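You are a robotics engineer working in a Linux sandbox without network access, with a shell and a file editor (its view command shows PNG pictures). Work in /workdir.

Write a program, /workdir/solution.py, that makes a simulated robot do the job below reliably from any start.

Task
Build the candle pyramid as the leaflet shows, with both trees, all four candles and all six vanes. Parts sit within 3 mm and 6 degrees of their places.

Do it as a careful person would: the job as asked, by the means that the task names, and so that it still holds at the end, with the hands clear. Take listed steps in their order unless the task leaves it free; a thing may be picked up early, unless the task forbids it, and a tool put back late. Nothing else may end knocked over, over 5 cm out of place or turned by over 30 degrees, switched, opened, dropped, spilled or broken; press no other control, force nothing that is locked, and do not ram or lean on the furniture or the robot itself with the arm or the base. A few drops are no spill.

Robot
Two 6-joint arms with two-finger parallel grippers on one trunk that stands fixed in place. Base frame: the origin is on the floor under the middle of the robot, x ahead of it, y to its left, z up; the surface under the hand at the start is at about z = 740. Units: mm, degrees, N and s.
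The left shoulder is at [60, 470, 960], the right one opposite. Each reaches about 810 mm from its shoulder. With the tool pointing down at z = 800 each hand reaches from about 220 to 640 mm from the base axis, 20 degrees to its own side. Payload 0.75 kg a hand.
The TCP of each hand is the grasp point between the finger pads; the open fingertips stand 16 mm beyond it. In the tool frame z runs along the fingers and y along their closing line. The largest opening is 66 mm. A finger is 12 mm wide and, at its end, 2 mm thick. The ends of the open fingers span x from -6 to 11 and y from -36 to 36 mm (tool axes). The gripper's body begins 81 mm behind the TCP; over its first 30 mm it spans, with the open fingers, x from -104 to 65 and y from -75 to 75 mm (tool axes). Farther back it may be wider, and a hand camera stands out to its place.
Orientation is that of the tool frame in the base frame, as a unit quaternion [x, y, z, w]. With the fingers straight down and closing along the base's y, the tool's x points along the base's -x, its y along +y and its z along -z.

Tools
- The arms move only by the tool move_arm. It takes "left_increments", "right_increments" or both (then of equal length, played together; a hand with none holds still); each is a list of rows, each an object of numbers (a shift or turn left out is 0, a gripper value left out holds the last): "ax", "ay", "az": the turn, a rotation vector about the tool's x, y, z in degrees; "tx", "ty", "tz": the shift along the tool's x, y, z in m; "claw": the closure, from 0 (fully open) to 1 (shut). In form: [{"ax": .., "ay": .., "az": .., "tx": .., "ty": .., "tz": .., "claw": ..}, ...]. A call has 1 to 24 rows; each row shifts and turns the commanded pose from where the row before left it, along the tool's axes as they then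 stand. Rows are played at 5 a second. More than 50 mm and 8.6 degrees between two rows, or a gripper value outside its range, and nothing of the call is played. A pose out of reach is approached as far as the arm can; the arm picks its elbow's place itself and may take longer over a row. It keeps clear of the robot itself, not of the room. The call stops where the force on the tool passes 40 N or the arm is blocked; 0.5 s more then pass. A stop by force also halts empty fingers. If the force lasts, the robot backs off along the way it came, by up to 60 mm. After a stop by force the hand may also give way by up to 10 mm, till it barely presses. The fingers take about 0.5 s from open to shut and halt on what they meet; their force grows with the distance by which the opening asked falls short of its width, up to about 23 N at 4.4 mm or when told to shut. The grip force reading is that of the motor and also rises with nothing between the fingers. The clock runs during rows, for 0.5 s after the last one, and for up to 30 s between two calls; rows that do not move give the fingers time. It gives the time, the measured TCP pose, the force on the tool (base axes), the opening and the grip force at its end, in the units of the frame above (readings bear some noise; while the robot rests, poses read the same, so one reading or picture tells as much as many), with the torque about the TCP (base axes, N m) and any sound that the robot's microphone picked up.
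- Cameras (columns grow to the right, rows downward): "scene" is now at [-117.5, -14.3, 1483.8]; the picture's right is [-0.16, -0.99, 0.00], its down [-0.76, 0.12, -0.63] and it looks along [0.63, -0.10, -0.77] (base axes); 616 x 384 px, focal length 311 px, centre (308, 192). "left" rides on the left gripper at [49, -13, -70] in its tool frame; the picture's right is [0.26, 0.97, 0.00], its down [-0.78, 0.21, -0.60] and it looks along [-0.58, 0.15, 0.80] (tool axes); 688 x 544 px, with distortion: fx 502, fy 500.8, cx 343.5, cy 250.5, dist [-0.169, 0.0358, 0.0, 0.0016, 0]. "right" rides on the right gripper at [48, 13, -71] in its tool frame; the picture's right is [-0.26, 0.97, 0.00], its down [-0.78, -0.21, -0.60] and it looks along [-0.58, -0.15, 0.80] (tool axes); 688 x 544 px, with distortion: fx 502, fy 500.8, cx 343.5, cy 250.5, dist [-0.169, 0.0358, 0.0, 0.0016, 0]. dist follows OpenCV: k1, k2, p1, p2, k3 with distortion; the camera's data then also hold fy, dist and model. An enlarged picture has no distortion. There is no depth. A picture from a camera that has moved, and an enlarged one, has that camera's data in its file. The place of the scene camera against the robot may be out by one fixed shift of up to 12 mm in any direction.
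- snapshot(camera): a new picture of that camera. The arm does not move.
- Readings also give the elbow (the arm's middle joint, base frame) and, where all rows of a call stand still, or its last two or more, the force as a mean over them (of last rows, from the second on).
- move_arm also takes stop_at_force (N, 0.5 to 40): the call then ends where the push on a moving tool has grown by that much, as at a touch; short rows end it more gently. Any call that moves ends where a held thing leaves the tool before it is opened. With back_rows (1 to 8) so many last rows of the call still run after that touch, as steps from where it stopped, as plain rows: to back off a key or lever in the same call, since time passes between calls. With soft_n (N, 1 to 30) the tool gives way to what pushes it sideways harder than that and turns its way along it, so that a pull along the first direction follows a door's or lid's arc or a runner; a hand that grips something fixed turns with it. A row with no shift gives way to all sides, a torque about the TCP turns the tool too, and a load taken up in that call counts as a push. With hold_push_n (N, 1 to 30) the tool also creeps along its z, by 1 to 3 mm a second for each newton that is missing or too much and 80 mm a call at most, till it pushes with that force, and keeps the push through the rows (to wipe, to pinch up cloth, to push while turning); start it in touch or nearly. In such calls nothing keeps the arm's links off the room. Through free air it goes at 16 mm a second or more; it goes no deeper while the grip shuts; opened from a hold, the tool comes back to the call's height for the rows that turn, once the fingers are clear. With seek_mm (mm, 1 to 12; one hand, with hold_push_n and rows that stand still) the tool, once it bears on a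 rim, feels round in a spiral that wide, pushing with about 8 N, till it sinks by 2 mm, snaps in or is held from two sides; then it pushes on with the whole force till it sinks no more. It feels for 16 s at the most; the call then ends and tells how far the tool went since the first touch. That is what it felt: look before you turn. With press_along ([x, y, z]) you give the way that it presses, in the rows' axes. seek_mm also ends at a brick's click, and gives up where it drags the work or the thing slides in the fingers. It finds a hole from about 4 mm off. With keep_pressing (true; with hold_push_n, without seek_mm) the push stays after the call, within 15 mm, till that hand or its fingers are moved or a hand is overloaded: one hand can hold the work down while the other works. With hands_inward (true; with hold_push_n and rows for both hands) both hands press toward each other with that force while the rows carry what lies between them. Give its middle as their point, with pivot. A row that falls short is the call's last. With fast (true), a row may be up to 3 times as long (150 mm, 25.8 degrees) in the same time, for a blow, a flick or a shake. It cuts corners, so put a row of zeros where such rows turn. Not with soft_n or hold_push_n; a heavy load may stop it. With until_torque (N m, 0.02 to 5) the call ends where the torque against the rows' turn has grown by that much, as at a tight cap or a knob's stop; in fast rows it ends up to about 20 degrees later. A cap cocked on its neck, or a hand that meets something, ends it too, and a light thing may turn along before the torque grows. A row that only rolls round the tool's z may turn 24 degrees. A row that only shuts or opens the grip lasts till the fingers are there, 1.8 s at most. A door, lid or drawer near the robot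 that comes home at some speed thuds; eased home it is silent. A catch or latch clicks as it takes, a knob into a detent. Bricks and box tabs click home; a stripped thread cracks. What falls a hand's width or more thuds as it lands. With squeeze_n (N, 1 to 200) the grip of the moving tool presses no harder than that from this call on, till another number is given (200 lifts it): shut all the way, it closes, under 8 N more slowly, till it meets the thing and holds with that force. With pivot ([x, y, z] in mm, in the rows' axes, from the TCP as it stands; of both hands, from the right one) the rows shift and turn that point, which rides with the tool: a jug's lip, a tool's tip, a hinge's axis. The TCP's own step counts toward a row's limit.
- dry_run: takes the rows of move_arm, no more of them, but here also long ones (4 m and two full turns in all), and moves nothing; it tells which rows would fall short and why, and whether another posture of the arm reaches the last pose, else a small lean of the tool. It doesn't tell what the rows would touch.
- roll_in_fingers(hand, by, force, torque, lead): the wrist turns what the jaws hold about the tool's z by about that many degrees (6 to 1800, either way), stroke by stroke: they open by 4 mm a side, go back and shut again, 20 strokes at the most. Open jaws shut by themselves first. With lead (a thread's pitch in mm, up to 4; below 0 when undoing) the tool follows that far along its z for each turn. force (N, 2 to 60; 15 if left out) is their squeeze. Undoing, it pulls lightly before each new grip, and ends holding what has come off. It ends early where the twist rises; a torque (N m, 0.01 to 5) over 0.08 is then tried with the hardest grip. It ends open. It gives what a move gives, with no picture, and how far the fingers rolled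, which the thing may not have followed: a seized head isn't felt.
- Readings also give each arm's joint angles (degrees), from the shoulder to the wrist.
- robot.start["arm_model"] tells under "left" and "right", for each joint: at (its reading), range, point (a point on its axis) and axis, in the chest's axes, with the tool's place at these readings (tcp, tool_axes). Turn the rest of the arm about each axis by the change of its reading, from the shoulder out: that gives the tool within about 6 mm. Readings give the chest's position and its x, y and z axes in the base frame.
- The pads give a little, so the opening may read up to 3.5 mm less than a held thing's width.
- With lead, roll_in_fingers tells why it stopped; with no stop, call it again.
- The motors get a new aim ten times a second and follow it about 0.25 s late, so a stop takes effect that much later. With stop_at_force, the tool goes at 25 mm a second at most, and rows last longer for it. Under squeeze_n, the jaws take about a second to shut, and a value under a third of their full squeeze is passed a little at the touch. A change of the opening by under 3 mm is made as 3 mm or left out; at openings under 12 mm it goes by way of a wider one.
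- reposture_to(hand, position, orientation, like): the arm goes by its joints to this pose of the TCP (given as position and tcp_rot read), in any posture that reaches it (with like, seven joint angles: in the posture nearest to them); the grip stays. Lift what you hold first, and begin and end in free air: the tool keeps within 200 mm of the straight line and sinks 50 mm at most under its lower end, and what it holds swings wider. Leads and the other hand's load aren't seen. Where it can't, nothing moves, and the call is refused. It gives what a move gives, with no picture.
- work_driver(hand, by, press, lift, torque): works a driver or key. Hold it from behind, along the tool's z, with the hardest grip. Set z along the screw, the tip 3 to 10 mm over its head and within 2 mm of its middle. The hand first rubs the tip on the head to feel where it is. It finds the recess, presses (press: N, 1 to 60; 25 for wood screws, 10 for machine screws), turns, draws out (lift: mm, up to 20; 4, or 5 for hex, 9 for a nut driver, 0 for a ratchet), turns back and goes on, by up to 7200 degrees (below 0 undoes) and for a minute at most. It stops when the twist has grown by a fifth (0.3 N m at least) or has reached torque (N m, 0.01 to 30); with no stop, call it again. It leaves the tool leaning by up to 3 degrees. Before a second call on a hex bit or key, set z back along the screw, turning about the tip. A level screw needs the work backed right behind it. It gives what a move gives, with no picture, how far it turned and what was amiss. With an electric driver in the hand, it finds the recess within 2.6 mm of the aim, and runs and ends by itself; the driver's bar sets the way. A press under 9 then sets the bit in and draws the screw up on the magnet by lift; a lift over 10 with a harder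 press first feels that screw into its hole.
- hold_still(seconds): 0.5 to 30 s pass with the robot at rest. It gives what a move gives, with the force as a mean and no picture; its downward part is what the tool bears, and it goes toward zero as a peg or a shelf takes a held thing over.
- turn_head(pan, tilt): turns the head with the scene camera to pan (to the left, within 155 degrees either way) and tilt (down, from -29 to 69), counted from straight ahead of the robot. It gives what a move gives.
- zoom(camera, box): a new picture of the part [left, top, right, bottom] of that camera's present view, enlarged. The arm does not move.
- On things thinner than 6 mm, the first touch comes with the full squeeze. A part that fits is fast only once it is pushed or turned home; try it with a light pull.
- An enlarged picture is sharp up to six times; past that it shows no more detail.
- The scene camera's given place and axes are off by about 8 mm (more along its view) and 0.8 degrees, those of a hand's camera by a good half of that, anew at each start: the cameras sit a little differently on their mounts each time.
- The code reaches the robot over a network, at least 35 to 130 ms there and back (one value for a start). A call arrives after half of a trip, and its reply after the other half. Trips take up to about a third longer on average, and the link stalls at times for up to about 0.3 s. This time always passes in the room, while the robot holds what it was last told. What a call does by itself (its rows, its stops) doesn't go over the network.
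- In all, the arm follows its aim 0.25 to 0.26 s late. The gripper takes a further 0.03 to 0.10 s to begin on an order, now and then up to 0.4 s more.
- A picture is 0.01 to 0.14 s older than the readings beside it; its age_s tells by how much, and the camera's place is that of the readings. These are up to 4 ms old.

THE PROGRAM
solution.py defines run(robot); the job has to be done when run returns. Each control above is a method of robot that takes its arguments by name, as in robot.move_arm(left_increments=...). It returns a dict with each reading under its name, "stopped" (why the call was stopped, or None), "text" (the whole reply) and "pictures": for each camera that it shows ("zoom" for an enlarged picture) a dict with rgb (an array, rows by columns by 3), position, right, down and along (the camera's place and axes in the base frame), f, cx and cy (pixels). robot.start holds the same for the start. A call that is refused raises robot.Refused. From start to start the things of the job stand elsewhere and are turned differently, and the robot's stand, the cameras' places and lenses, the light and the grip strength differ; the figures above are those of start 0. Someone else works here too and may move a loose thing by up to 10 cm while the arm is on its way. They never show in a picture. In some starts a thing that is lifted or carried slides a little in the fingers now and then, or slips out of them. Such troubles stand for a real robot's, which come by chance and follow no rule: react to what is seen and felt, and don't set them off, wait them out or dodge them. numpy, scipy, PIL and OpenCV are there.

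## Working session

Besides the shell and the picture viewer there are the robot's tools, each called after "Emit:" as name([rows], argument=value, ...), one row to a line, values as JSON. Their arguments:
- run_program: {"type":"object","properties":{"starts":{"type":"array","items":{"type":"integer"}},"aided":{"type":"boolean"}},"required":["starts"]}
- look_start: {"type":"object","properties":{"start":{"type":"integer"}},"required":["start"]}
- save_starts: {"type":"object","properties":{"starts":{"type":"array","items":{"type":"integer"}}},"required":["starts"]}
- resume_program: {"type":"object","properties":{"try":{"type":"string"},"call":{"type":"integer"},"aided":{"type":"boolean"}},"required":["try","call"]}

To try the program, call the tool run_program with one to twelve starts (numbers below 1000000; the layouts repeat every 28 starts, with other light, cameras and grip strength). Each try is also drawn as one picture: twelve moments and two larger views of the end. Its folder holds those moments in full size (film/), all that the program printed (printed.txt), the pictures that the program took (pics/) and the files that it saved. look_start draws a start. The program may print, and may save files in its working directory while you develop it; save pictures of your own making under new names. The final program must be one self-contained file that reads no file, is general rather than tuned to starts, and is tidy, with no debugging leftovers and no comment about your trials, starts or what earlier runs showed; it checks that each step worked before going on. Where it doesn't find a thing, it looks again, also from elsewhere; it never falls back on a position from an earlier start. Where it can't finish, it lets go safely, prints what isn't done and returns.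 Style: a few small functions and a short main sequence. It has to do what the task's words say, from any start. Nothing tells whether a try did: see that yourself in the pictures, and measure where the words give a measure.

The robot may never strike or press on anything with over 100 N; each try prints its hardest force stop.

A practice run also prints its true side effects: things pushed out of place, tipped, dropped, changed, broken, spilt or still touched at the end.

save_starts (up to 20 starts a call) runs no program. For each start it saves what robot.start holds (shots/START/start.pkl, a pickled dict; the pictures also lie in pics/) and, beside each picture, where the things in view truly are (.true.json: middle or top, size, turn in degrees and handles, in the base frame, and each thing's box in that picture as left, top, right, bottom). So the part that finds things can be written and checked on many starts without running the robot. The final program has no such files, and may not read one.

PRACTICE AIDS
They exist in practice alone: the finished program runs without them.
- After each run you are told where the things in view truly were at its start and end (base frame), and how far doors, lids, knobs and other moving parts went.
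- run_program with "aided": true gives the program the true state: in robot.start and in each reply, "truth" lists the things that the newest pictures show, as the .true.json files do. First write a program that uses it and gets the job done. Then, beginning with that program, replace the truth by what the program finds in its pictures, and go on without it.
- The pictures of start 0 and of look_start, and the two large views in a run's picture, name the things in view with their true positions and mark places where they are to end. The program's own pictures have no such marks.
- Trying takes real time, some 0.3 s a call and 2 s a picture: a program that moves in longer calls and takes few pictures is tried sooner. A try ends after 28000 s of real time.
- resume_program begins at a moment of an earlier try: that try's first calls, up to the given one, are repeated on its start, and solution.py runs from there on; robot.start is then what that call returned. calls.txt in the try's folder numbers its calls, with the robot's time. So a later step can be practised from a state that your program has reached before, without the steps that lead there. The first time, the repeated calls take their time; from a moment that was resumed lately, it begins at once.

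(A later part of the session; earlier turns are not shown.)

```bash
cd /workdir && cat src/c_parts.py src/d_vision.py
```

```text
# ---------------------------------------------------------------- the things of the job

# For each material: its mean tone, the spread of that, and how its two colour ratios change with brightness.
COLOURS = [
    (FLOOR, (4.35, -0.41, -0.10), (0.38, 0.055, 0.035), (-0.03, 0.0)),
    (BOARD, (4.12, 0.15, -0.345), (0.30, 0.042, 0.035), (0.0, 0.0)),
    (BASE, (4.05, 0.46, -0.54), (0.30, 0.055, 0.05), (0.0, 0.0)),
    (PALE, (4.80, 0.085, -0.41), (0.25, 0.04, 0.038), (-0.08, 0.17)),
    (WOOD, (4.45, 0.23, -0.58), (0.32, 0.045, 0.042), (-0.05, 0.12)),
    (WHITE, (5.0, -0.03, -0.14), (0.28, 0.035, 0.04), (0.0, 0.05)),
    (RED, (3.8, 1.33, -0.24), (0.36, 0.24, 0.07), (-0.2, 0.0)),
    (GREEN, (3.62, -0.71, -0.69), (0.30, 0.08, 0.08), (-0.1, -0.05)),
    (BRASS, (3.7, 0.45, -1.3), (0.42, 0.17, 0.2), (-0.15, 0.1)),
    (WALL, (5.0, -0.03, -0.03), (0.3, 0.04, 0.04), (0.0, 0.0)),
    (ROBOT, (3.1, -0.04, -0.04), (0.42, 0.09, 0.08), (0.0, 0.0)),
]

CUPS = [(70.7 * a, 70.7 * b) for a in (1, -1) for b in (1, -1)]
DOWELS = [(75.0, 0.0), (-75.0, 0.0)]
PEGS = [(34.0, 0.0), (-34.0, 0.0)]
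CANDLE_HOLDERS = [(x, 0.0) for x in (-99, -33, 33, 99)]
POST_HOLDERS = [(26.0, 170.0), (74.0, 170.0)]
SHAFT_HOLDER = (122.0, 170.0)
VANE_STANDS = [(x, y) for x in (-85, 0, 85) for y in (0, 162)]

# Sections through a finger: the tool's z, the span along x, and the span outward from the grip.
FINGER = np.array([(-73, -20, 20, 6, 30), (-50, -27, 27, 6, 27), (-24, -16.5, 17, 3, 21), (15.5, 1, 6, 0, 2)])


def rod(material, radius, low, high, at=(0.0, 0.0)):
    return Lathe(material, [(0, low), (radius, low), (radius, high), (0, high)], at)


def finger(side):
    return [Block(ROBOT, [(x, side * y, z) for z, *spans in FINGER for x in spans[:2] for y in spans[2:]])]


def vane():
    """The origin lies under the shank, in the middle of the tenon."""
    bend = [(93.1 + 12 * np.cos(a), 10.5 + 12 * np.sin(a)) for a in np.radians(np.linspace(100.5, 0, 6))]
    blade = [(x, side * y, z) for x, y in [(30.4, 11), *bend] for side in (1, -1) for z in (1.35, -1.35)]
    tenon = [(side * x, y, z) for x, z in ((7, 0), (7, -18), (5, -20)) for side in (1, -1) for y in (2, -2)]
    return [box(PALE, (-5.5, 32), (-5.9, 5.9), (0, 13.2)), Block(PALE, tenon),
            Block(PALE, carry(shift(z=6.6) @ turn("x", 28), blade))]


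SHAPES = {
    "base": [Lathe(BASE, [(0, 0), (124.7, 0), (125, 6.5), (119.5, 20), (0, 20)]), rod(BRASS, 11.9, 20, 22),
             Lathe(WALL, [(0, 20), (3, 20), (3, 39.2), (2.2, 40), (0, 40)]),
             *(Lathe(PALE, [(0, 20), (4, 20), (4, 35), (3, 36), (0, 36)], at) for at in DOWELS),
             *(Lathe(BRASS, [(0, 20), (16.8, 20), (16.8, 21.6), (10.5, 21.6), (10.5, 35.5), (9, 35.5), (7.5, 34),
                             (7.5, 22), (0, 22)], at) for at in CUPS)],
    "rack": [box(BOARD, (-134, 146), (-30, 293), (0, 8)), rod(BOARD, 9.5, 8, 28, SHAFT_HOLDER),
             *(rod(BOARD, 10.5, 8, 22, at) for at in CANDLE_HOLDERS),
             *(rod(PALE, 3, 8, 20, (x, 66)) for x in (-99, -33)),
             *(box(BOARD, (x - 5, x + 5), (238, 288), (8, 20)) for x in (-38, 52))],
    "tray": [box(BOARD, (-128, 128), (-27, 296), (0, 8)),
             *(box(BOARD, (-8, 8), (-13, 13), (8, 27), shift(*at)) for at in VANE_STANDS)],
    "leaflet": [Block(WHITE, [(x, y, z) for x in (-212, 212) for y, z in ((0, 0), (150, 262), (300, 0))])],
    "turntable": [rod(WHITE, 52, 0, 6), rod(PALE, 11, 6, 46), *(rod(PALE, 3, 6, 18, at) for at in PEGS)],
    "tree": [rod(WOOD, 10, 0, 14),
             Lathe(GREEN, [(0, 14), (14, 14), (14, 22), (10.5, 28), (12, 28), (12, 36), (8, 42), (9, 42), (9, 51),
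                           (0.8, 64), (0, 64)])],
    "post": [Lathe(WOOD, [(0, 0), (9.7, 0), (9.7, 21), (7.2, 25.7), (9.3, 30.3), (7.2, 35.6), (9.1, 52.6), (7.1, 69.4),
                          (9.7, 75.6), (9.7, 100), (4, 100), (4, 114.8), (2.8, 116), (0, 116)])],
    "candle": [Lathe(RED, [(0, 0), (6.9, 0), (6.9, 62), (2.2, 69), (0, 70)])],
    "beam": [box(RED, (-90, 90), (-13, 13), (0, 12))],
    "shaft": [Lathe(PALE, [(0, 0), (4, 0), (4, 18), (6, 18), (6, 103.5), (4, 103.5), (4, 122), (3, 123), (0, 123)])],
    "hub": [rod(WOOD, 29, 0, 27), Lathe(RED, [(0, 27), (8.9, 27), (8.9, 45.2), (6.4, 49.8), (0, 51)])],
    "vane": vane(),
    "palm": [box(ROBOT, (-20, 20), (-75, 75), (-99, -73)), box(ROBOT, (-40, 24), (-28, 28), (-200, -86)),
             Block(ROBOT, [(x, y, z) for x, z in ((-40, -115), (-40, -133), (-75, -136), (-115, -116), (-104, -95))
                           for y in (-25, 25)])],
    "trunk": [box(ROBOT, (-200, 180), (-600, 600), (TABLE, 835)),
              *(rod(ROBOT, 95, 835, 1000, (60, y)) for y in (470, -470))],
    "upper arm": [box(ROBOT, (-30, 80), (-40, 40), (0, 330))],
    "forearm": [box(ROBOT, (-30, 30), (-36, 36), (-20, 320))],
    "left finger": finger(1),
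    "right finger": finger(-1),
}


# ---------------------------------------------------------------- pictures

def tones(rgb):
    """Brightness and two colour ratios, as logarithms."""
    r, g, b = np.log(np.moveaxis(rgb, -1, 0) + 4.0)
    return np.stack([(r + g + b) / 3, r - g, b - g], -1)


def colour_table():
    """For each tone of a fine grid, the chance that it belongs to each material."""
    tone = DIMMEST + TONE_STEP * np.moveaxis(np.indices(TONE_COUNT), 0, -1).reshape(-1, 3)
    density = np.zeros((len(tone), len(MATERIALS)))
    for material, mean, width, trend in COLOURS:
        away = tone - mean
        away[:, 1:] -= away[:, :1] * trend
        density[:, material] = (1 + np.sum((away / width) ** 2, 1) / 8) ** -5.5 / np.prod(width)
    return (density / (density.sum(1, keepdims=True) + 0.5)).astype(np.float32)


DIMMEST, TONE_STEP, TONE_COUNT = np.float32([2.2, -1.1, -1.3]), np.float32([0.08, 0.025, 0.025]), (44, 116, 66)
CHANCES = colour_table()


def colour_index(rgb):
    level = np.clip((tones(rgb) - DIMMEST) / TONE_STEP + 0.5, 0, np.float32(TONE_COUNT) - 1).astype(np.int32)
    return (level[..., 0] * TONE_COUNT[1] + level[..., 1]) * TONE_COUNT[2] + level[..., 2]


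def camera_pose(shot):
    pose = shift(*shot["position"])
    pose[:3, :3] = Rotation.from_matrix(np.c_[shot["right"], shot["down"], shot["along"]]).as_matrix()
    return pose


class Picture:
    """A picture without distortion and colour cast, taken by the camera whose frame is given."""

    def __init__(self, shot, camera, gain=1.0, grippers=()):
        self.camera, self.f, self.middle = camera, shot["f"], np.array([shot["cx"], shot["cy"]], float)
        self.grippers = list(grippers)
        rgb = shot["rgb"].astype(np.float32)
        if "dist" in shot:
            lens = np.array([[self.f, 0, shot["cx"]], [0, shot["fy"], shot["cy"]], [0, 0, 1]])
            self.middle = self.middle + 40
            ideal = np.array([[self.f, 0, self.middle[0]], [0, self.f, self.middle[1]], [0, 0, 1]])
            size = rgb.shape[1] + 80, rgb.shape[0] + 80
            maps = cv2.initUndistortRectifyMap(lens, np.array(shot["dist"], float), None, ideal, size, cv2.CV_32FC1)
            rgb = cv2.remap(rgb, *maps, cv2.INTER_LINEAR, borderValue=(20, 20, 20))
        else:
            self.middle = self.middle - 0.5
        self.rgb = cv2.GaussianBlur(rgb * np.float32(gain), (0, 0), 0.6)
        self.size = np.array(rgb.shape[1::-1])

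    def project(self, points):
        seen = carry(inverse(self.camera.pose), points)
        return self.middle + self.f * seen[..., :2] / np.maximum(seen[..., 2:], 1.0)

    def rays(self, pixels):
        flat = (np.asarray(pixels, float) - self.middle) / self.f
        return unit(np.concatenate([flat, np.ones(flat.shape[:-1] + (1,))], -1)) @ self.camera.pose[:3, :3].T

    def on_level(self, pixels, height):
        """Where the sight lines of some pixels meet a level plane."""
        eye, rays = self.camera.position, self.rays(pixels)
        return eye + rays * (height - eye[2]) / rays[..., 2:]

    def shows(self, pixels, margin=3):
        return np.all((pixels >= margin) & (pixels < self.size - 1 - margin), -1)

    def sample(self, pixels):
        pixels = pixels.astype(np.float32)
        return cv2.remap(self.rgb, pixels[..., 0], pixels[..., 1], cv2.INTER_LINEAR, borderValue=(20, 20, 20))

    def chances(self):
        return CHANCES[colour_index(self.rgb)]

    def scale(self, point):
        """Pixels to the mm at a point."""
        return self.f / max(np.linalg.norm(point - self.camera.position), 30.0)


class Outline:
    """Points on the outline of a body that nothing hides in a picture."""

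    def __init__(self, picture, body, scene, most=260):
        self.picture, self.body = picture, body
        eye, pose = picture.camera.position, body.pose
        spacing = max(3.5 / picture.scale(body.centre), 12 * body.radius / most)
        edges = [solid.edges(carry(inverse(pose), eye), spacing) for solid in body.solids]
        solid = np.repeat(np.arange(len(edges)), [len(e) for e in edges])
        edges = np.vstack(edges)
        points = carry(pose, edges[:, :3])
        pixels = picture.project(points)
        shown = picture.shows(pixels) & ((points - eye) @ picture.camera.pose[:3, 2] > 15)
        edges, solid, points, pixels = edges[shown], solid[shown], points[shown], pixels[shown]
        along = unit(picture.project(points + 0.01 * edges[:, 3:6] @ pose[:3, :3].T) - pixels)
        outward = picture.project(points + 0.01 * edges[:, 6:] @ pose[:3, :3].T) - pixels
        normals = along[:, ::-1] * [1, -1]
        normals *= np.where(np.sum(normals * outward, 1) < 0, -1, 1)[:, None]
        bodies = [body] + [other for other in scene + picture.grippers if other is not body]
        probes = np.vstack([pixels - 0.7 * normals, pixels + 2.0 * normals])
        depth, material, number = (a.reshape(2, -1) for a in cast(bodies, eye, picture.rays(probes)))
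        slack = 1.0 + 8.0 / picture.scale(body.centre)
        clear = (number[0] == solid) & (depth[1] > np.linalg.norm(points - eye, axis=1) - slack)
        clear &= material[0] != material[1]
        self.points, self.normals, self.solid = edges[clear, :3], normals[clear], solid[clear]
        self.inner, self.outer = material[0][clear], material[1][clear]

    def pixels(self):
        return self.picture.project(carry(self.body.pose, self.points))

    def measure(self, width):
        """Looks across the outline, within width pixels, for the step from the body's colour to another."""
        pixels, count = self.pixels(), len(self.points)
        self.found, self.weight, self.hidden = pixels, np.zeros(count), np.zeros(count, bool)
        if not count:
            return
        steps = np.arange(-int(width) - 3, int(width) + 4)
        line = pixels[:, None] + steps[:, None] * self.normals[:, None]
        side = self.normals[:, None, ::-1] * [1, -1]
        rgb = sum(self.picture.sample(line + k * side) for k in (-1, 0, 1)) / 3
        index, row = colour_index(rgb), np.arange(count)
        own, dark = CHANCES[index, self.inner[:, None]], CHANCES[index, ROBOT]
        dark = dark * ((self.inner != ROBOT) & (self.outer != ROBOT))[:, None]
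        slope = np.linalg.norm(rgb[:, 2:] - rgb[:, :-2], axis=2)
        before, here, after = slope[:, 1:-3], slope[:, 2:-2], slope[:, 3:-1]
        inside = np.maximum(own[:, :-6], own[:, 1:-5])
        outside = np.minimum(own[:, 5:-1], own[:, 6:])
        score = np.maximum(inside - outside, 0) * (1 - np.maximum(dark[:, 5:-1], dark[:, 6:]))
        score = score * here / (here + 8) * (here >= before) * (here > after)
        best = np.argmax(score * np.exp(-(steps[3:-3] / (width + 1.0)) ** 2), 1)
        a, b, c = before[row, best], here[row, best], after[row, best]
        distance = steps[3:-3][best] + np.clip(0.5 * (a - c) / np.minimum(a - 2 * b + c, -1e-6), -0.5, 0.5)
        self.found = pixels + distance[:, None] * self.normals
        self.weight = np.where(score[row, best] > 0.15, score[row, best], 0)
        self.hidden = dark[:, len(steps) // 2 - 2:len(steps) // 2 + 4].max(1) > 0.6

    def misses(self):
        return np.sum((self.found - self.pixels()) * self.normals, 1)

    def gradient(self, frame):
        """How the outline moves across itself, in pixels, for a nudge of the frame."""
        sign = self.body.rides_on(frame) - self.picture.camera.rides_on(frame)
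        if not sign:
            return np.zeros((len(self.points), 6))
        camera, points = self.picture.camera.pose, carry(self.body.pose, self.points)
        seen = carry(inverse(camera), points)
        pull = np.c_[self.normals, -np.sum(self.normals * seen[:, :2], 1) / seen[:, 2]]
        pull = (pull * self.picture.f / seen[:, 2:]) @ camera[:3, :3].T
        return sign * np.c_[pull, np.radians(np.cross(points - frame.position, pull))]


# ---------------------------------------------------------------- fitting

def line_up(picture, outlines, reach, roll):
    """The turn of the camera that best lays the outlines on the picture's colours, and how well they then lie."""
    pixels = np.vstack([o.pixels() for o in outlines])
    normals = np.vstack([o.normals for o in outlines])
    inner = np.concatenate([o.inner for o in outlines])
    if len(pixels) < 10:
        return np.zeros(6), 0.0
    shrink = max(1, int(reach / 14))
    chances = cv2.blur(picture.chances(), (shrink + 1, shrink + 1))[::shrink, ::shrink]
    span = int(reach / shrink) + 1
    chances = np.pad(chances, ((2 * span + 8,) * 2, (2 * span + 8,) * 2, (0, 0)))
    pick = np.linspace(0, len(pixels) - 1, min(len(pixels), 500)).astype(int)
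    pixels, normals, inner = pixels[pick], normals[pick], inner[pick]
    middle, window = pixels.mean(0), np.arange(-span, span + 1)
    stride = np.degrees(1.5 * shrink / (pixels.std(0).max() + 1))
    best = -np.inf, None, None
    for angle in np.arange(-int(roll / stride), int(roll / stride) + 1) * stride:
        turned = ((pixels - middle) @ turn("z", angle)[:2, :2].T + middle) / shrink + 2 * span + 8
        score = 0.0
        for side in (1, -1):
            spot = np.rint(turned - side * 1.6 * normals).astype(int)
            u, v = np.clip(spot, span, np.array(chances.shape[1::-1]) - span - 1).T
            score = score + side * chances[v[:, None, None] + window[:, None], u[:, None, None] + window,
                                           inner[:, None, None]].mean(0)
        score = score - 0.02 * (window[:, None] ** 2 + window ** 2) / span ** 2
        v, u = np.unravel_index(score.argmax(), score.shape)
        if score[v, u] > best[0]:
            best = score[v, u], angle, np.array([window[u], window[v]]) * shrink
    score, angle, slide = best
    moved = (pixels - middle) @ turn("z", angle)[:2, :2].T + middle + slide
    spin = Rotation.align_vectors(picture.rays(pixels), picture.rays(moved))[0]
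    return np.r_[0, 0, 0, spin.as_rotvec(degrees=True)], score


def spread(shifts, turns):
    """The covariance of a pose from its standard deviations."""
    return np.diag(np.r_[np.ones(3) * shifts, np.ones(3) * turns] ** 2)


class Loose:
    """A frame that a fit may move, held to where it was expected by its covariance."""

    def __init__(self, frame, covariance):
        self.frame, self.home, self.covariance = frame, frame.local, covariance

    def strain(self):
        frame = self.frame
        return offset(frame.pose, self.home if frame.parent is None else frame.parent.pose @ self.home)

    def slopes(self, outline):
        return outline.gradient(self.frame)

    def move(self, step):
        self.frame.pose = nudged(self.frame.pose, step)


def fit(pictures, bodies, scene, unknowns, widths=(8, 4, 2)):
    """Moves the unknowns till the bodies' outlines lie on the pictures' edges, and gives the outlines."""
    stiffness = block_diag(*(np.linalg.inv(unknown.covariance) for unknown in unknowns))
    ends = np.cumsum([len(unknown.covariance) for unknown in unknowns])
    for width in widths:
        outlines = [Outline(p, b, scene) for p in pictures for b in bodies if in_view(p, b)]
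        outlines = [outline for outline in outlines if len(outline.points)]
        for outline in outlines:
            outline.measure(width)
        for _ in range(3):
            normal, push = stiffness.copy(), -stiffness @ np.concatenate([u.strain() for u in unknowns])
            for outline in outlines:
                miss, slopes = outline.misses(), np.hstack([u.slopes(outline) for u in unknowns])
                blur = np.hypot(0.5, 0.12 * outline.picture.scale(outline.body.centre))
                weight = outline.weight / (1 + (miss / max(0.35 * width, blur)) ** 2) ** 2
                weight = weight / (blur ** 2 * (2 + outline.weight.sum() / 30))
                normal += slopes.T @ (weight[:, None] * slopes)
                push += slopes.T @ (weight * miss)
            for unknown, step in zip(unknowns, np.split(np.linalg.solve(normal, push), ends[:-1])):
                unknown.move(step)
    for unknown, variances in zip(unknowns, np.split(np.diag(np.linalg.inv(normal)), ends[:-1])):
        unknown.doubt = np.sqrt(variances)
    return outlines


def in_view(picture, body):
    seen = carry(inverse(picture.camera.pose), body.centre)
    margin = body.radius * 1.5 * picture.f / max(seen[2], 1.0)
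    return seen[2] > -body.radius and (seen[2] < 1.5 * body.radius or picture.shows(picture.project(body.centre), -margin))


def agreement(outlines, body=None):
    """The share of the outline, where the robot doesn't hide it, that lies on an edge; and that many points."""
    hits = total = 0
    for outline in outlines:
        if body in (None, outline.body):
            limit = np.hypot(1.1, 0.3 * outline.picture.scale(outline.body.centre))
            close = (outline.weight > 0) & (np.abs(outline.misses()) < limit)
            hits, total = hits + close.sum(), total + (close | ~outline.hidden).sum()
    return hits / max(total, 1), hits


# ---------------------------------------------------------------- searching

def silhouette(picture, solids, pose, shrink):
    """The polygon and material of each solid in a shrunken picture, the farthest first."""
    found = []
    for solid in solids:
        points = carry(pose, solid.corners)
        pixels = np.clip((picture.project(points) + 0.5) / shrink - 0.5, -4000, 4000)
        found.append((np.linalg.norm(points.mean(0) - picture.camera.position) - points[:, 2].max(),
                      cv2.convexHull(pixels.astype(np.float32))[:, 0], solid.material))
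    return [(polygon, material) for _, polygon, material in sorted(found, key=lambda entry: -entry[0])]


def paint(canvas, polygons, origin=0):
    for polygon, material in polygons:
        cv2.fillConvexPoly(canvas, np.rint((polygon - origin) * 8).astype(np.int32), material + 1, shift=3)
    return canvas


class Search:
    """Finds bodies in a picture by how well their silhouettes cover colour that nothing known explains."""

    def __init__(self, picture, scene, shrink, region=None):
        self.picture, self.scene, self.shrink = picture, list(scene), shrink
        width, height = picture.size // shrink
        rgb = cv2.resize(picture.rgb[:height * shrink, :width * shrink], (width, height), interpolation=cv2.INTER_AREA)
        chances = CHANCES[colour_index(rgb)]
        self.evidence = (2 * chances - 1) * (1 - 0.7 * chances[..., ROBOT, None])
        if region is not None:
            outline = (picture.project(region) + 0.5) / shrink
            self.evidence *= paint(np.zeros((height, width), np.uint8), [(outline, 0)])[..., None]
        for body in scene:
            self.explain(body)

    def explain(self, body):
        """Takes the weight off the pixels that a known body covers, unless things may lie on it there."""
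        solids = [solid for solid in body.solids if solid.material not in (BOARD, BASE)]
        if in_view(self.picture, body):
            polygons = silhouette(self.picture, solids, body.pose, self.shrink)
            covered = cv2.dilate(paint(np.zeros(self.evidence.shape[:2], np.uint8), polygons), np.ones((3, 3))) > 0
            self.evidence[covered] = np.minimum(self.evidence[covered], 0) * 0.3

    def seeds(self, material, size, count):
        """Points on the table, or on what stands there, around which there is much of a material."""
        sigma = size * self.picture.f / self.shrink / (1.3 * (self.picture.camera.position[2] - TABLE))
        mass = cv2.GaussianBlur(np.maximum(self.evidence[..., material], 0), (0, 0), sigma)
        peaks = (mass >= cv2.dilate(mass, np.ones((int(sigma) * 2 + 1,) * 2))) & (mass > 0.08)
        pixels = np.argwhere(peaks)[np.argsort(-mass[peaks])[:count], ::-1] * self.shrink + self.shrink / 2
        eye, rays = self.picture.camera.position, self.picture.rays(pixels.reshape(-1, 2))
        grounds = [body for body in self.scene if body.solids[0].material in (BOARD, BASE)]
        return eye + rays * cast(grounds, eye, rays)[0][:, None]

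    def match(self, body, pose, reach):
        """The area that the body explains when slid level by up to reach to its best place, and its pose there."""
        centre = carry(pose, body.middle)
        polygons, scale = silhouette(self.picture, body.solids, pose, self.shrink), self.picture.scale(centre) / self.shrink
        corners, span = np.vstack([polygon for polygon, _ in polygons]), int(reach * scale) + 1
        low, high = np.floor(corners.min(0)).astype(int), np.ceil(corners.max(0)).astype(int) + 1
        if (high - low).max() > 700:
            return 0.0, pose
        labels, score = paint(np.zeros((high - low)[::-1], np.uint8), polygons, low), 0.0
        for material in {material for _, material in polygons}:
            window = cut_out(self.evidence[..., material], low - span, high + span)
            score = score + cv2.matchTemplate(window, np.float32(labels == material + 1), cv2.TM_CCORR)
        v, u = np.unravel_index(score.argmax(), score.shape)
        moved = self.picture.on_level(self.picture.project(centre) + self.shrink * (np.array([u, v]) - span), centre[2])
        return score[v, u] / scale ** 2, shift(*(moved - centre)) @ pose

    def polish(self, body, pose, axes):
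        """Turns a pose step by step about some of the body's axes, while the match gets better."""
        best, middle = self.match(body, pose, 6), shift(*body.middle)
        for step in (10, 5, 5, 2.5):
            for axis, way in itertools.product(axes, (step, -step)):
                tried = self.match(body, best[1] @ middle @ turn(axis, way) @ inverse(middle), 5)
                best = max(best, tried, key=lambda entry: entry[0])
        return best

    def poses(self, body, turns, seed, reach, count):
        """The best poses that differ clearly, out of some turns of a body that rests near a seed."""
        tried = []
        for pose in turns:
            centre = carry(pose, body.middle)
            level = seed[2] + centre[2] - carry(pose, body.corners)[:, 2].min()
            there = self.picture.on_level(self.picture.project(seed), level)
            tried.append(self.match(body, shift(*(there - centre)) @ pose, reach))
        kept = []
        for score, pose in sorted(tried, key=lambda entry: -entry[0]):
            if len(kept) < count and all(apart(body, pose, other) > 14 for _, other in kept):
                kept.append(self.match(body, self.match(body, pose, reach)[1], reach / 3))
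        return kept


def cut_out(image, low, high):
    """A window of an image, with a slight doubt where it reaches beyond."""
    window = np.full((high - low)[::-1], -0.1, np.float32)
    a, b = np.clip([low, high], 0, image.shape[::-1])
    if (b > a).all():
        window[a[1] - low[1]:b[1] - low[1], a[0] - low[0]:b[0] - low[0]] = image[a[1]:b[1], a[0]:b[0]]
    return window


def apart(body, one, two):
    """How far the shape of a body at one pose lies from that at another."""
    return cKDTree(carry(two, body.corners)).query(carry(one, body.corners))[0].max()
```

```bash
cd /workdir && cat src/e_kin.py src/f_arm.py src/g_route.py
```

```text
# ---------------------------------------------------------------- arm geometry

SIDES = {"left": -1, "right": 1}
SHOULDERS = {"left": np.array([60.0, 470.0, 960.0]), "right": np.array([60.0, -470.0, 960.0])}
UPPER_ARM, CRANK, FOREARM, HAND = np.hypot(60, 300), np.degrees(np.arctan2(60, 300)), 300.0, 200.0
LOWEST_JOINTS = np.array([-170.0, -100, 17, -170, 9, -170])
HIGHEST_JOINTS = np.array([170.0, 67, 165, 170, 122, 170])


def links(side, q):
    """The pose after each joint of an arm, and last that of the tool."""
    s, q = SIDES[side], np.moveaxis(q, -1, 0)
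    steps = [shift(*SHOULDERS[side]) @ turn("z", s * q[0]), turn("y", q[1]), shift(60, 0, 300) @ turn("y", q[2]),
             shift(z=FOREARM) @ turn("z", s * q[3]), turn("y", q[4]), turn("z", s * q[5]), shift(z=HAND)]
    return list(itertools.accumulate(steps, np.matmul))


def tool_pose(side, q):
    return links(side, q)[-1]


def joint_axes(side, q):
    """The pose of each joint's link and the direction of its axis."""
    poses = links(side, q)[:6]
    return poses, np.array([p[:3, 1] if k in (1, 2, 4) else SIDES[side] * p[:3, 2] for k, p in enumerate(poses)])


def jacobian(side, q, point):
    """The nudge of a frame at a point of the hand for one degree of each joint."""
    poses, axes = joint_axes(side, q)
    return np.c_[np.radians(np.cross(axes, [point - p[:3, 3] for p in poses])), axes].T


def joints_for(side, poses):
    """Joint angles for tool poses, with the elbow up and the wrist bent forward; not a number if too far."""
    s, axes = SIDES[side], poses[..., :3, :3]
    x, y, z = np.moveaxis(poses[..., :3, 3] - HAND * axes[..., 2] - SHOULDERS[side], -1, 0)
    waist, out = np.arctan2(y, x), np.hypot(x, y)
    with np.errstate(invalid="ignore"):
        elbow = np.arccos((out ** 2 + z ** 2 - UPPER_ARM ** 2 - FOREARM ** 2) / (2 * UPPER_ARM * FOREARM))
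    lean = np.arctan2(out, z) - np.arctan2(FOREARM * np.sin(elbow), UPPER_ARM + FOREARM * np.cos(elbow))
    cw, sw, cf, sf = np.cos(waist), np.sin(waist), np.cos(lean + elbow), np.sin(lean + elbow)
    forearm = np.moveaxis(np.array([[cw * cf, sw * cf, -sf], [-sw, cw, 0 * cw], [cw * sf, sw * sf, cf]]), (0, 1), (-2, -1))
    wrist = forearm @ axes
    q = np.stack([s * waist, lean, elbow, s * np.arctan2(wrist[..., 1, 2], wrist[..., 0, 2]),
                  np.arccos(np.clip(wrist[..., 2, 2], -1, 1)), s * np.arctan2(wrist[..., 2, 1], -wrist[..., 2, 0])], -1)
    return np.degrees(q) + [0, -CRANK, CRANK, 0, 0, 0]


def read_pose(reply, side):
    pose = shift(*reply[side + "_position"])
    pose[:3, :3] = Rotation.from_quat(reply[side + "_tcp_rot"]).as_matrix()
    return pose


def read_joints(reply, side):
    """The joint angles of a reply, refined by the tool's pose, which is read more finely."""
    q = np.delete(reply[side + "_joint angles"], 2)
    pose, trust = tool_pose(side, q), np.array([0.3, 0.3, 0.3, 0.8, 0.8, 0.8])
    slopes = np.vstack([trust[:, None] * jacobian(side, q, pose[:3, 3]), np.eye(6)])
    return q + np.linalg.lstsq(slopes, np.r_[trust * offset(read_pose(reply, side), pose), np.zeros(6)], rcond=None)[0]


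# ---------------------------------------------------------------- arms

WIDEST = 66.0


class Stance(Frame):
    """A hand as it stood at one reading, with its camera and its gripper."""

    def __init__(self, arm, joints, opening):
        super().__init__(np.eye(4))
        self.arm, self.joints, self.drift = arm, joints, arm.stance.drift if arm.stance else np.zeros(6)
        self.camera = Frame(arm.mount, self)
        self.gripper = [Body("palm", SHAPES["palm"], np.eye(4), self),
                        Body("finger", SHAPES["left finger"], shift(y=opening / 2), self),
                        Body("finger", SHAPES["right finger"], shift(y=-opening / 2), self)]
        poses = links(arm.side, joints + arm.errors)
        self.bodies = self.gripper + [Body("link", SHAPES["upper arm"], poses[1]), Body("link", SHAPES["forearm"], poses[2])]
        self.update()

    def update(self):
        self.local = nudged(tool_pose(self.arm.side, self.joints + self.arm.errors), self.drift)
        self.camera.local = self.arm.mount


class Friction:
    """How far each joint trails its command: a sag, plus or minus half of the friction's band."""

    def __init__(self):
        self.state = np.array([[0, -0.9, -0.2, 0, 0, 0], [0.16, 0.65, 0.4, 0.2, 0.25, 0.2]]).T
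        self.doubt = np.array([np.diag([0.5, 0.35 * band]) ** 2 for band in self.state[:, 1]])

    def lag(self, ways):
        return self.state[:, 0] + ways * self.state[:, 1]

    def learn(self, ways, shortfall, travel):
        self.doubt[:, 0, 0] += (0.002 + 1.5e-4 * min(travel, 40) ** 2) * np.array([0.1, 1, 0.7, 0.3, 0.3, 0.2])
        self.doubt[:, 1, 1] += 2e-4 * self.state[:, 1] ** 2 * (1 + min(travel, 40))
        for k in np.flatnonzero(ways):
            seen = np.array([1, ways[k]])
            gain = self.doubt[k] @ seen / (seen @ self.doubt[k] @ seen + (0.08, 0.08, 0.13, 0.22, 0.2, 0.22)[k] ** 2)
            self.state[k] += gain * np.clip(shortfall[k], -1, 1)
            self.doubt[k] -= np.outer(gain, seen @ self.doubt[k])
        self.state[:, 1] = np.maximum(self.state[:, 1], 0.05)


class Arm:
    """Knows where its hand truly is, and leads it there against the friction in the joints."""

    def __init__(self, robot, side, reply, shot):
        self.robot, self.side, self.friction = robot, side, Friction()
        self.load = self.stance = self.other = None
        self.errors = np.zeros(6)
        self.mount = inverse(tool_pose(side, read_joints(reply, side))) @ camera_pose(shot)
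        self.note(reply)
        self.command = self.stance.joints + self.friction.lag(0)

    @property
    def pose(self):
        return self.stance.pose

    @property
    def joints(self):
        return self.stance.joints + self.errors

    def note(self, reply):
        self.opening, self.force = reply[self.side + "_opening"], np.array(reply[self.side + "_contact_force"])
        self.stance = Stance(self, read_joints(reply, self.side), self.opening)
        if self.load is not None:
            self.load.parent = self.stance

    def joints_at(self, poses):
        """The true joint angles that put the hand at poses near its present one."""
        spin = Rotation.from_rotvec(-self.stance.drift[3:], degrees=True).as_matrix()
        poses = np.array(poses)
        poses[..., :3, :3], poses[..., :3, 3] = spin @ poses[..., :3, :3], poses[..., :3, 3] - self.stance.drift[:3]
        return joints_for(self.side, poses)

    def rows_to(self, joints, ways, stride):
        way = np.linspace(self.command, joints - self.errors + self.friction.lag(ways), 7)
        poses = [tool_pose(self.side, q) for q in way]
        steps = np.array([offset(b, a) for a, b in zip(poses, poses[1:])])
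        count = 6 * max(np.linalg.norm(steps[:, :3], axis=1).max() / stride,
                        np.linalg.norm(steps[:, 3:], axis=1).max() / 7.5, np.abs(way[1] - way[0]).max() / 11)
        poses = [tool_pose(self.side, q) for q in np.linspace(way[0], way[-1], int(count) + 2)]
        self.command = way[-1]
        steps = [offset(inverse(a) @ b, np.eye(4)) / [1000, 1000, 1000, 1, 1, 1] for a, b in zip(poses, poses[1:])]
        return [dict(zip(("tx", "ty", "tz", "ax", "ay", "az"), step.tolist())) for step in steps]

    def play(self, rows):
        for first in range(0, len(rows), 24):
            reply = self.robot.move_arm(**{self.side + "_increments": rows[first:first + 24]})
            self.note(reply)
            self.other.note(reply)
            if reply["stopped"]:
                self.command = self.stance.joints + self.friction.lag(0)
                raise Trouble(f"the {self.side} arm was stopped: {reply['stopped']}")

    def follow(self, path, free=True, stride=42.0):
        """Goes through joint angles. In free air it learns how the joints trail."""
        if not np.isfinite(path).all():
            raise Trouble(f"the {self.side} arm cannot reach there")
        rows, last, travel = [], self.joints, np.abs(path[-1] - self.joints).max()
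        for joints in path:
            ways = np.sign(joints - last) * (np.abs(joints - last) > (0.025, 0.025, 0.04, 0.12, 0.12, 0.12))
            rows, last = rows + self.rows_to(joints, ways, stride), np.where(ways, joints, last)
        self.play(rows + [{}, {}])
        if free:
            self.friction.learn(ways, path[-1] - self.joints, travel)

    def line(self, goal, stride=8.0, free=True):
        """Goes straight to a pose near by."""
        step = offset(goal, self.pose)
        count = int(max(np.linalg.norm(step[:3]) / stride, np.linalg.norm(step[3:]) / 4)) + 1
        self.follow(self.joints_at([nudged(self.pose, step * (k + 1) / count) for k in range(count)]), free)

    def miss(self, goal, point=(0, 0, 0)):
        """The nudge about a point of the hand that is still wanting."""
        return offset(goal @ shift(*point), self.pose @ shift(*point))

    def slide(self, step):
        """Shifts the command without turning it, which is the finest move that the arm can make."""
        command = tool_pose(self.side, self.command)
        joints = joints_for(self.side, shift(*step) @ command)
        if not np.isfinite(joints).all():
            raise Trouble(f"the {self.side} arm cannot reach there")
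        self.command = joints
        self.play([dict(zip(("tx", "ty", "tz"), (step @ command[:3, :3] / 1000).tolist())), {}, {}])

    def open_to(self, opening):
        self.play([{"claw": float(np.clip(1 - opening / WIDEST, 0, 1))}])


class Calibration:
    """The errors of an arm's joint readings and of its camera's mount, as the unknown of a fit."""
    covariance = block_diag(2.5 ** 2 * np.eye(6), spread(3.5, 0.5))

    def __init__(self, arm):
        self.arm, self.home, self.stances = arm, arm.mount, {}

    def add(self, stance, camera, doubt):
        """Takes in where the camera was found to be at one more stance."""
        self.stances[stance] = camera, np.diag(doubt ** -2.0)
        for _ in range(3):
            normal = np.linalg.inv(self.covariance)
            push = -normal @ self.strain()
            for each, (seen, weight) in self.stances.items():
                each.update()
                by_joint = jacobian(self.arm.side, each.joints + self.arm.errors, each.camera.position)
                slopes = np.c_[by_joint, block_diag(*[each.pose[:3, :3]] * 2)]
                normal, push = normal + slopes.T @ weight @ slopes, push + slopes.T @ weight @ offset(seen, each.camera.pose)
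            self.move(np.linalg.solve(normal, push))

    def strain(self):
        return np.r_[self.arm.errors, offset(self.arm.mount, self.home)]

    def slopes(self, outline):
        stance = outline.picture.camera.parent
        if stance not in self.stances:
            return np.zeros((len(outline.points), 12))
        by_joint = jacobian(self.arm.side, stance.joints + self.arm.errors, stance.position)
        axes = stance.pose[:3, :3]
        return np.c_[outline.gradient(stance) @ by_joint, outline.gradient(stance.camera) @ block_diag(axes, axes)]

    def move(self, step):
        self.arm.errors, self.arm.mount = self.arm.errors + step[:6], nudged(self.arm.mount, step[6:])
        for stance in {*self.stances, self.arm.stance}:
            stance.update()


class Drift:
    """What is left of the error of one stance, as the unknown of a fit."""

    def __init__(self, stance, covariance):
        self.stance, self.covariance = stance, covariance

    def strain(self):
        return self.stance.drift

    def slopes(self, outline):
        return outline.gradient(self.stance)

    def move(self, step):
        self.stance.drift = self.stance.drift + step
        self.stance.update()


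# ---------------------------------------------------------------- moving without touching

def finger_balls():
    """Balls (x, y, z, radius) that fill a finger."""
    balls, z = [], 14.5
    while z > -70:
        left, right, inner, outer = (np.interp(z, FINGER[:, 0], column) for column in FINGER[:, 1:].T)
        radius = (outer - inner) / 2
        count = int((right - left - 2 * radius) / max(1.4 * radius, 3)) + 2
        balls += [(x, inner + radius, z, radius) for x in np.linspace(left + radius, right - radius, count)]
        z -= max(1.1 * radius, 3)
    return np.array(balls)


FINGER_BALLS = finger_balls()
PALM_BALLS = np.array([*((x, y, -86, 16) for x in (-8, 8) for y in np.linspace(-63, 63, 7)),
                       *((x, y, -83, 13) for x in (32, 52) for y in (-13, 13)),
                       (-12, 0, -110, 33), (0, 0, -150, 35), (0, 0, -195, 35), (-60, 0, -120, 28), (-90, 0, -114, 28)])
FOREARM_BALLS = np.array([(0, 0, z, 40) for z in range(60, 281, 44)])


def hand_balls(opening):
    one = FINGER_BALLS + [0, opening / 2, 0, 0]
    return np.vstack([one, one * [1, -1, 1, 1], PALM_BALLS])


def body_balls(body, pose):
    """Small balls that cover a body at a pose."""
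    axes = [np.linspace(a, b, int((b - a) / 7) + 2) for a, b in zip(body.corners.min(0) + 2, body.corners.max(0) - 2)]
    points = np.stack(np.meshgrid(*axes), -1).reshape(-1, 3)
    points = points[np.min([solid.distance(points) for solid in body.solids], 0) < 2]
    return np.c_[carry(pose, points), np.full(len(points), 2.5)]


def room_at(side, joints, balls, obstacles, limit=15.0):
    """The free room round the balls of a hand and its forearm, for each set of joint angles."""
    poses = links(side, joints)
    centres = np.concatenate([carry(poses[-1], balls[:, :3]), carry(poses[2], FOREARM_BALLS[:, :3])], -2)
    return gaps(obstacles, centres, np.r_[balls[:, 3], FOREARM_BALLS[:, 3]], limit)


def awkwardness(joints):
    """Grows from zero as joints come near the ends of their ranges; endless beyond them."""
    spare = np.minimum(joints - LOWEST_JOINTS, HIGHEST_JOINTS - joints)
    cost = np.sum(np.maximum(1 - spare / [20, 8, 22, 70, 22, 50], 0) ** 2, -1)
    return np.where(np.all(spare > 0, -1), cost, np.inf)


def ways_round(start, goal):
    """Paths in joint angles: the straight one, then ever higher and more crooked ones."""
    yield [goal]
    rise, chance = np.array([0, -1.0, 0, 0, 0, 0]), np.random.default_rng(0)
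    for lift in (5, 10, 17, 25, 35):
        yield [(start + goal) / 2 + lift * rise, goal]
        yield [start + lift * rise, goal]
        yield [goal + lift * rise, goal]
        yield [start + lift * rise, goal + lift * rise, goal]
    for wide in np.linspace(5, 30, 60):
        yield [*(q + 20 * rise + wide * chance.normal(size=6) * [0.5, 0.5, 0.7, 1, 1, 1] for q in (start, goal)), goal]


def route(side, start, goal, balls, obstacles, margin):
    """A path that keeps the margin from all obstacles, except as far as its ends are nearer to them."""
    ends = room_at(side, np.array([start, goal]), balls, obstacles, margin)
    for path in ways_round(start, goal):
        if len(path) > 1 and not np.isfinite(awkwardness(np.array(path[:-1]))).all():
            continue
        steps = np.vstack([np.linspace(a, b, int(np.abs(b - a) @ [10, 10, 8, 4, 4, 2] / 14) + 2)
                           for a, b in zip([start, *path], path)])
        tips = tool_pose(side, steps)[:, :3, 3]
        needed = np.minimum(*(end - 2 + 0.3 * np.linalg.norm(tips - tip, axis=1) for end, tip in zip(ends, tips[[0, -1]])))
        needed = np.minimum(needed, margin - 0.1)
        if all(np.all(room_at(side, steps[k::4], balls, obstacles, margin) >= needed[k::4]) for k in range(min(4, len(steps)))):
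            return path
    raise Trouble(f"there is no free way for the {side} arm")


def viewpoints(arm, point, distance, obstacles, margin):
    """Joint angles with free room round them from which the hand's camera looks at a point."""
    cameras = chain(shift(*point), turn("z", np.arange(0, 360, 24)), turn("y", 180 - np.array([8, 22, 36, 50])),
                    turn("z", np.arange(0, 360, 30)), turn("x", 4) @ shift(z=-distance))
    joints = joints_for(arm.side, cameras @ inverse(arm.mount))
    joints = joints[awkwardness(joints) < 0.25]
    return joints[room_at(arm.side, joints, hand_balls(WIDEST), obstacles, margin) >= margin] if len(joints) else joints
```

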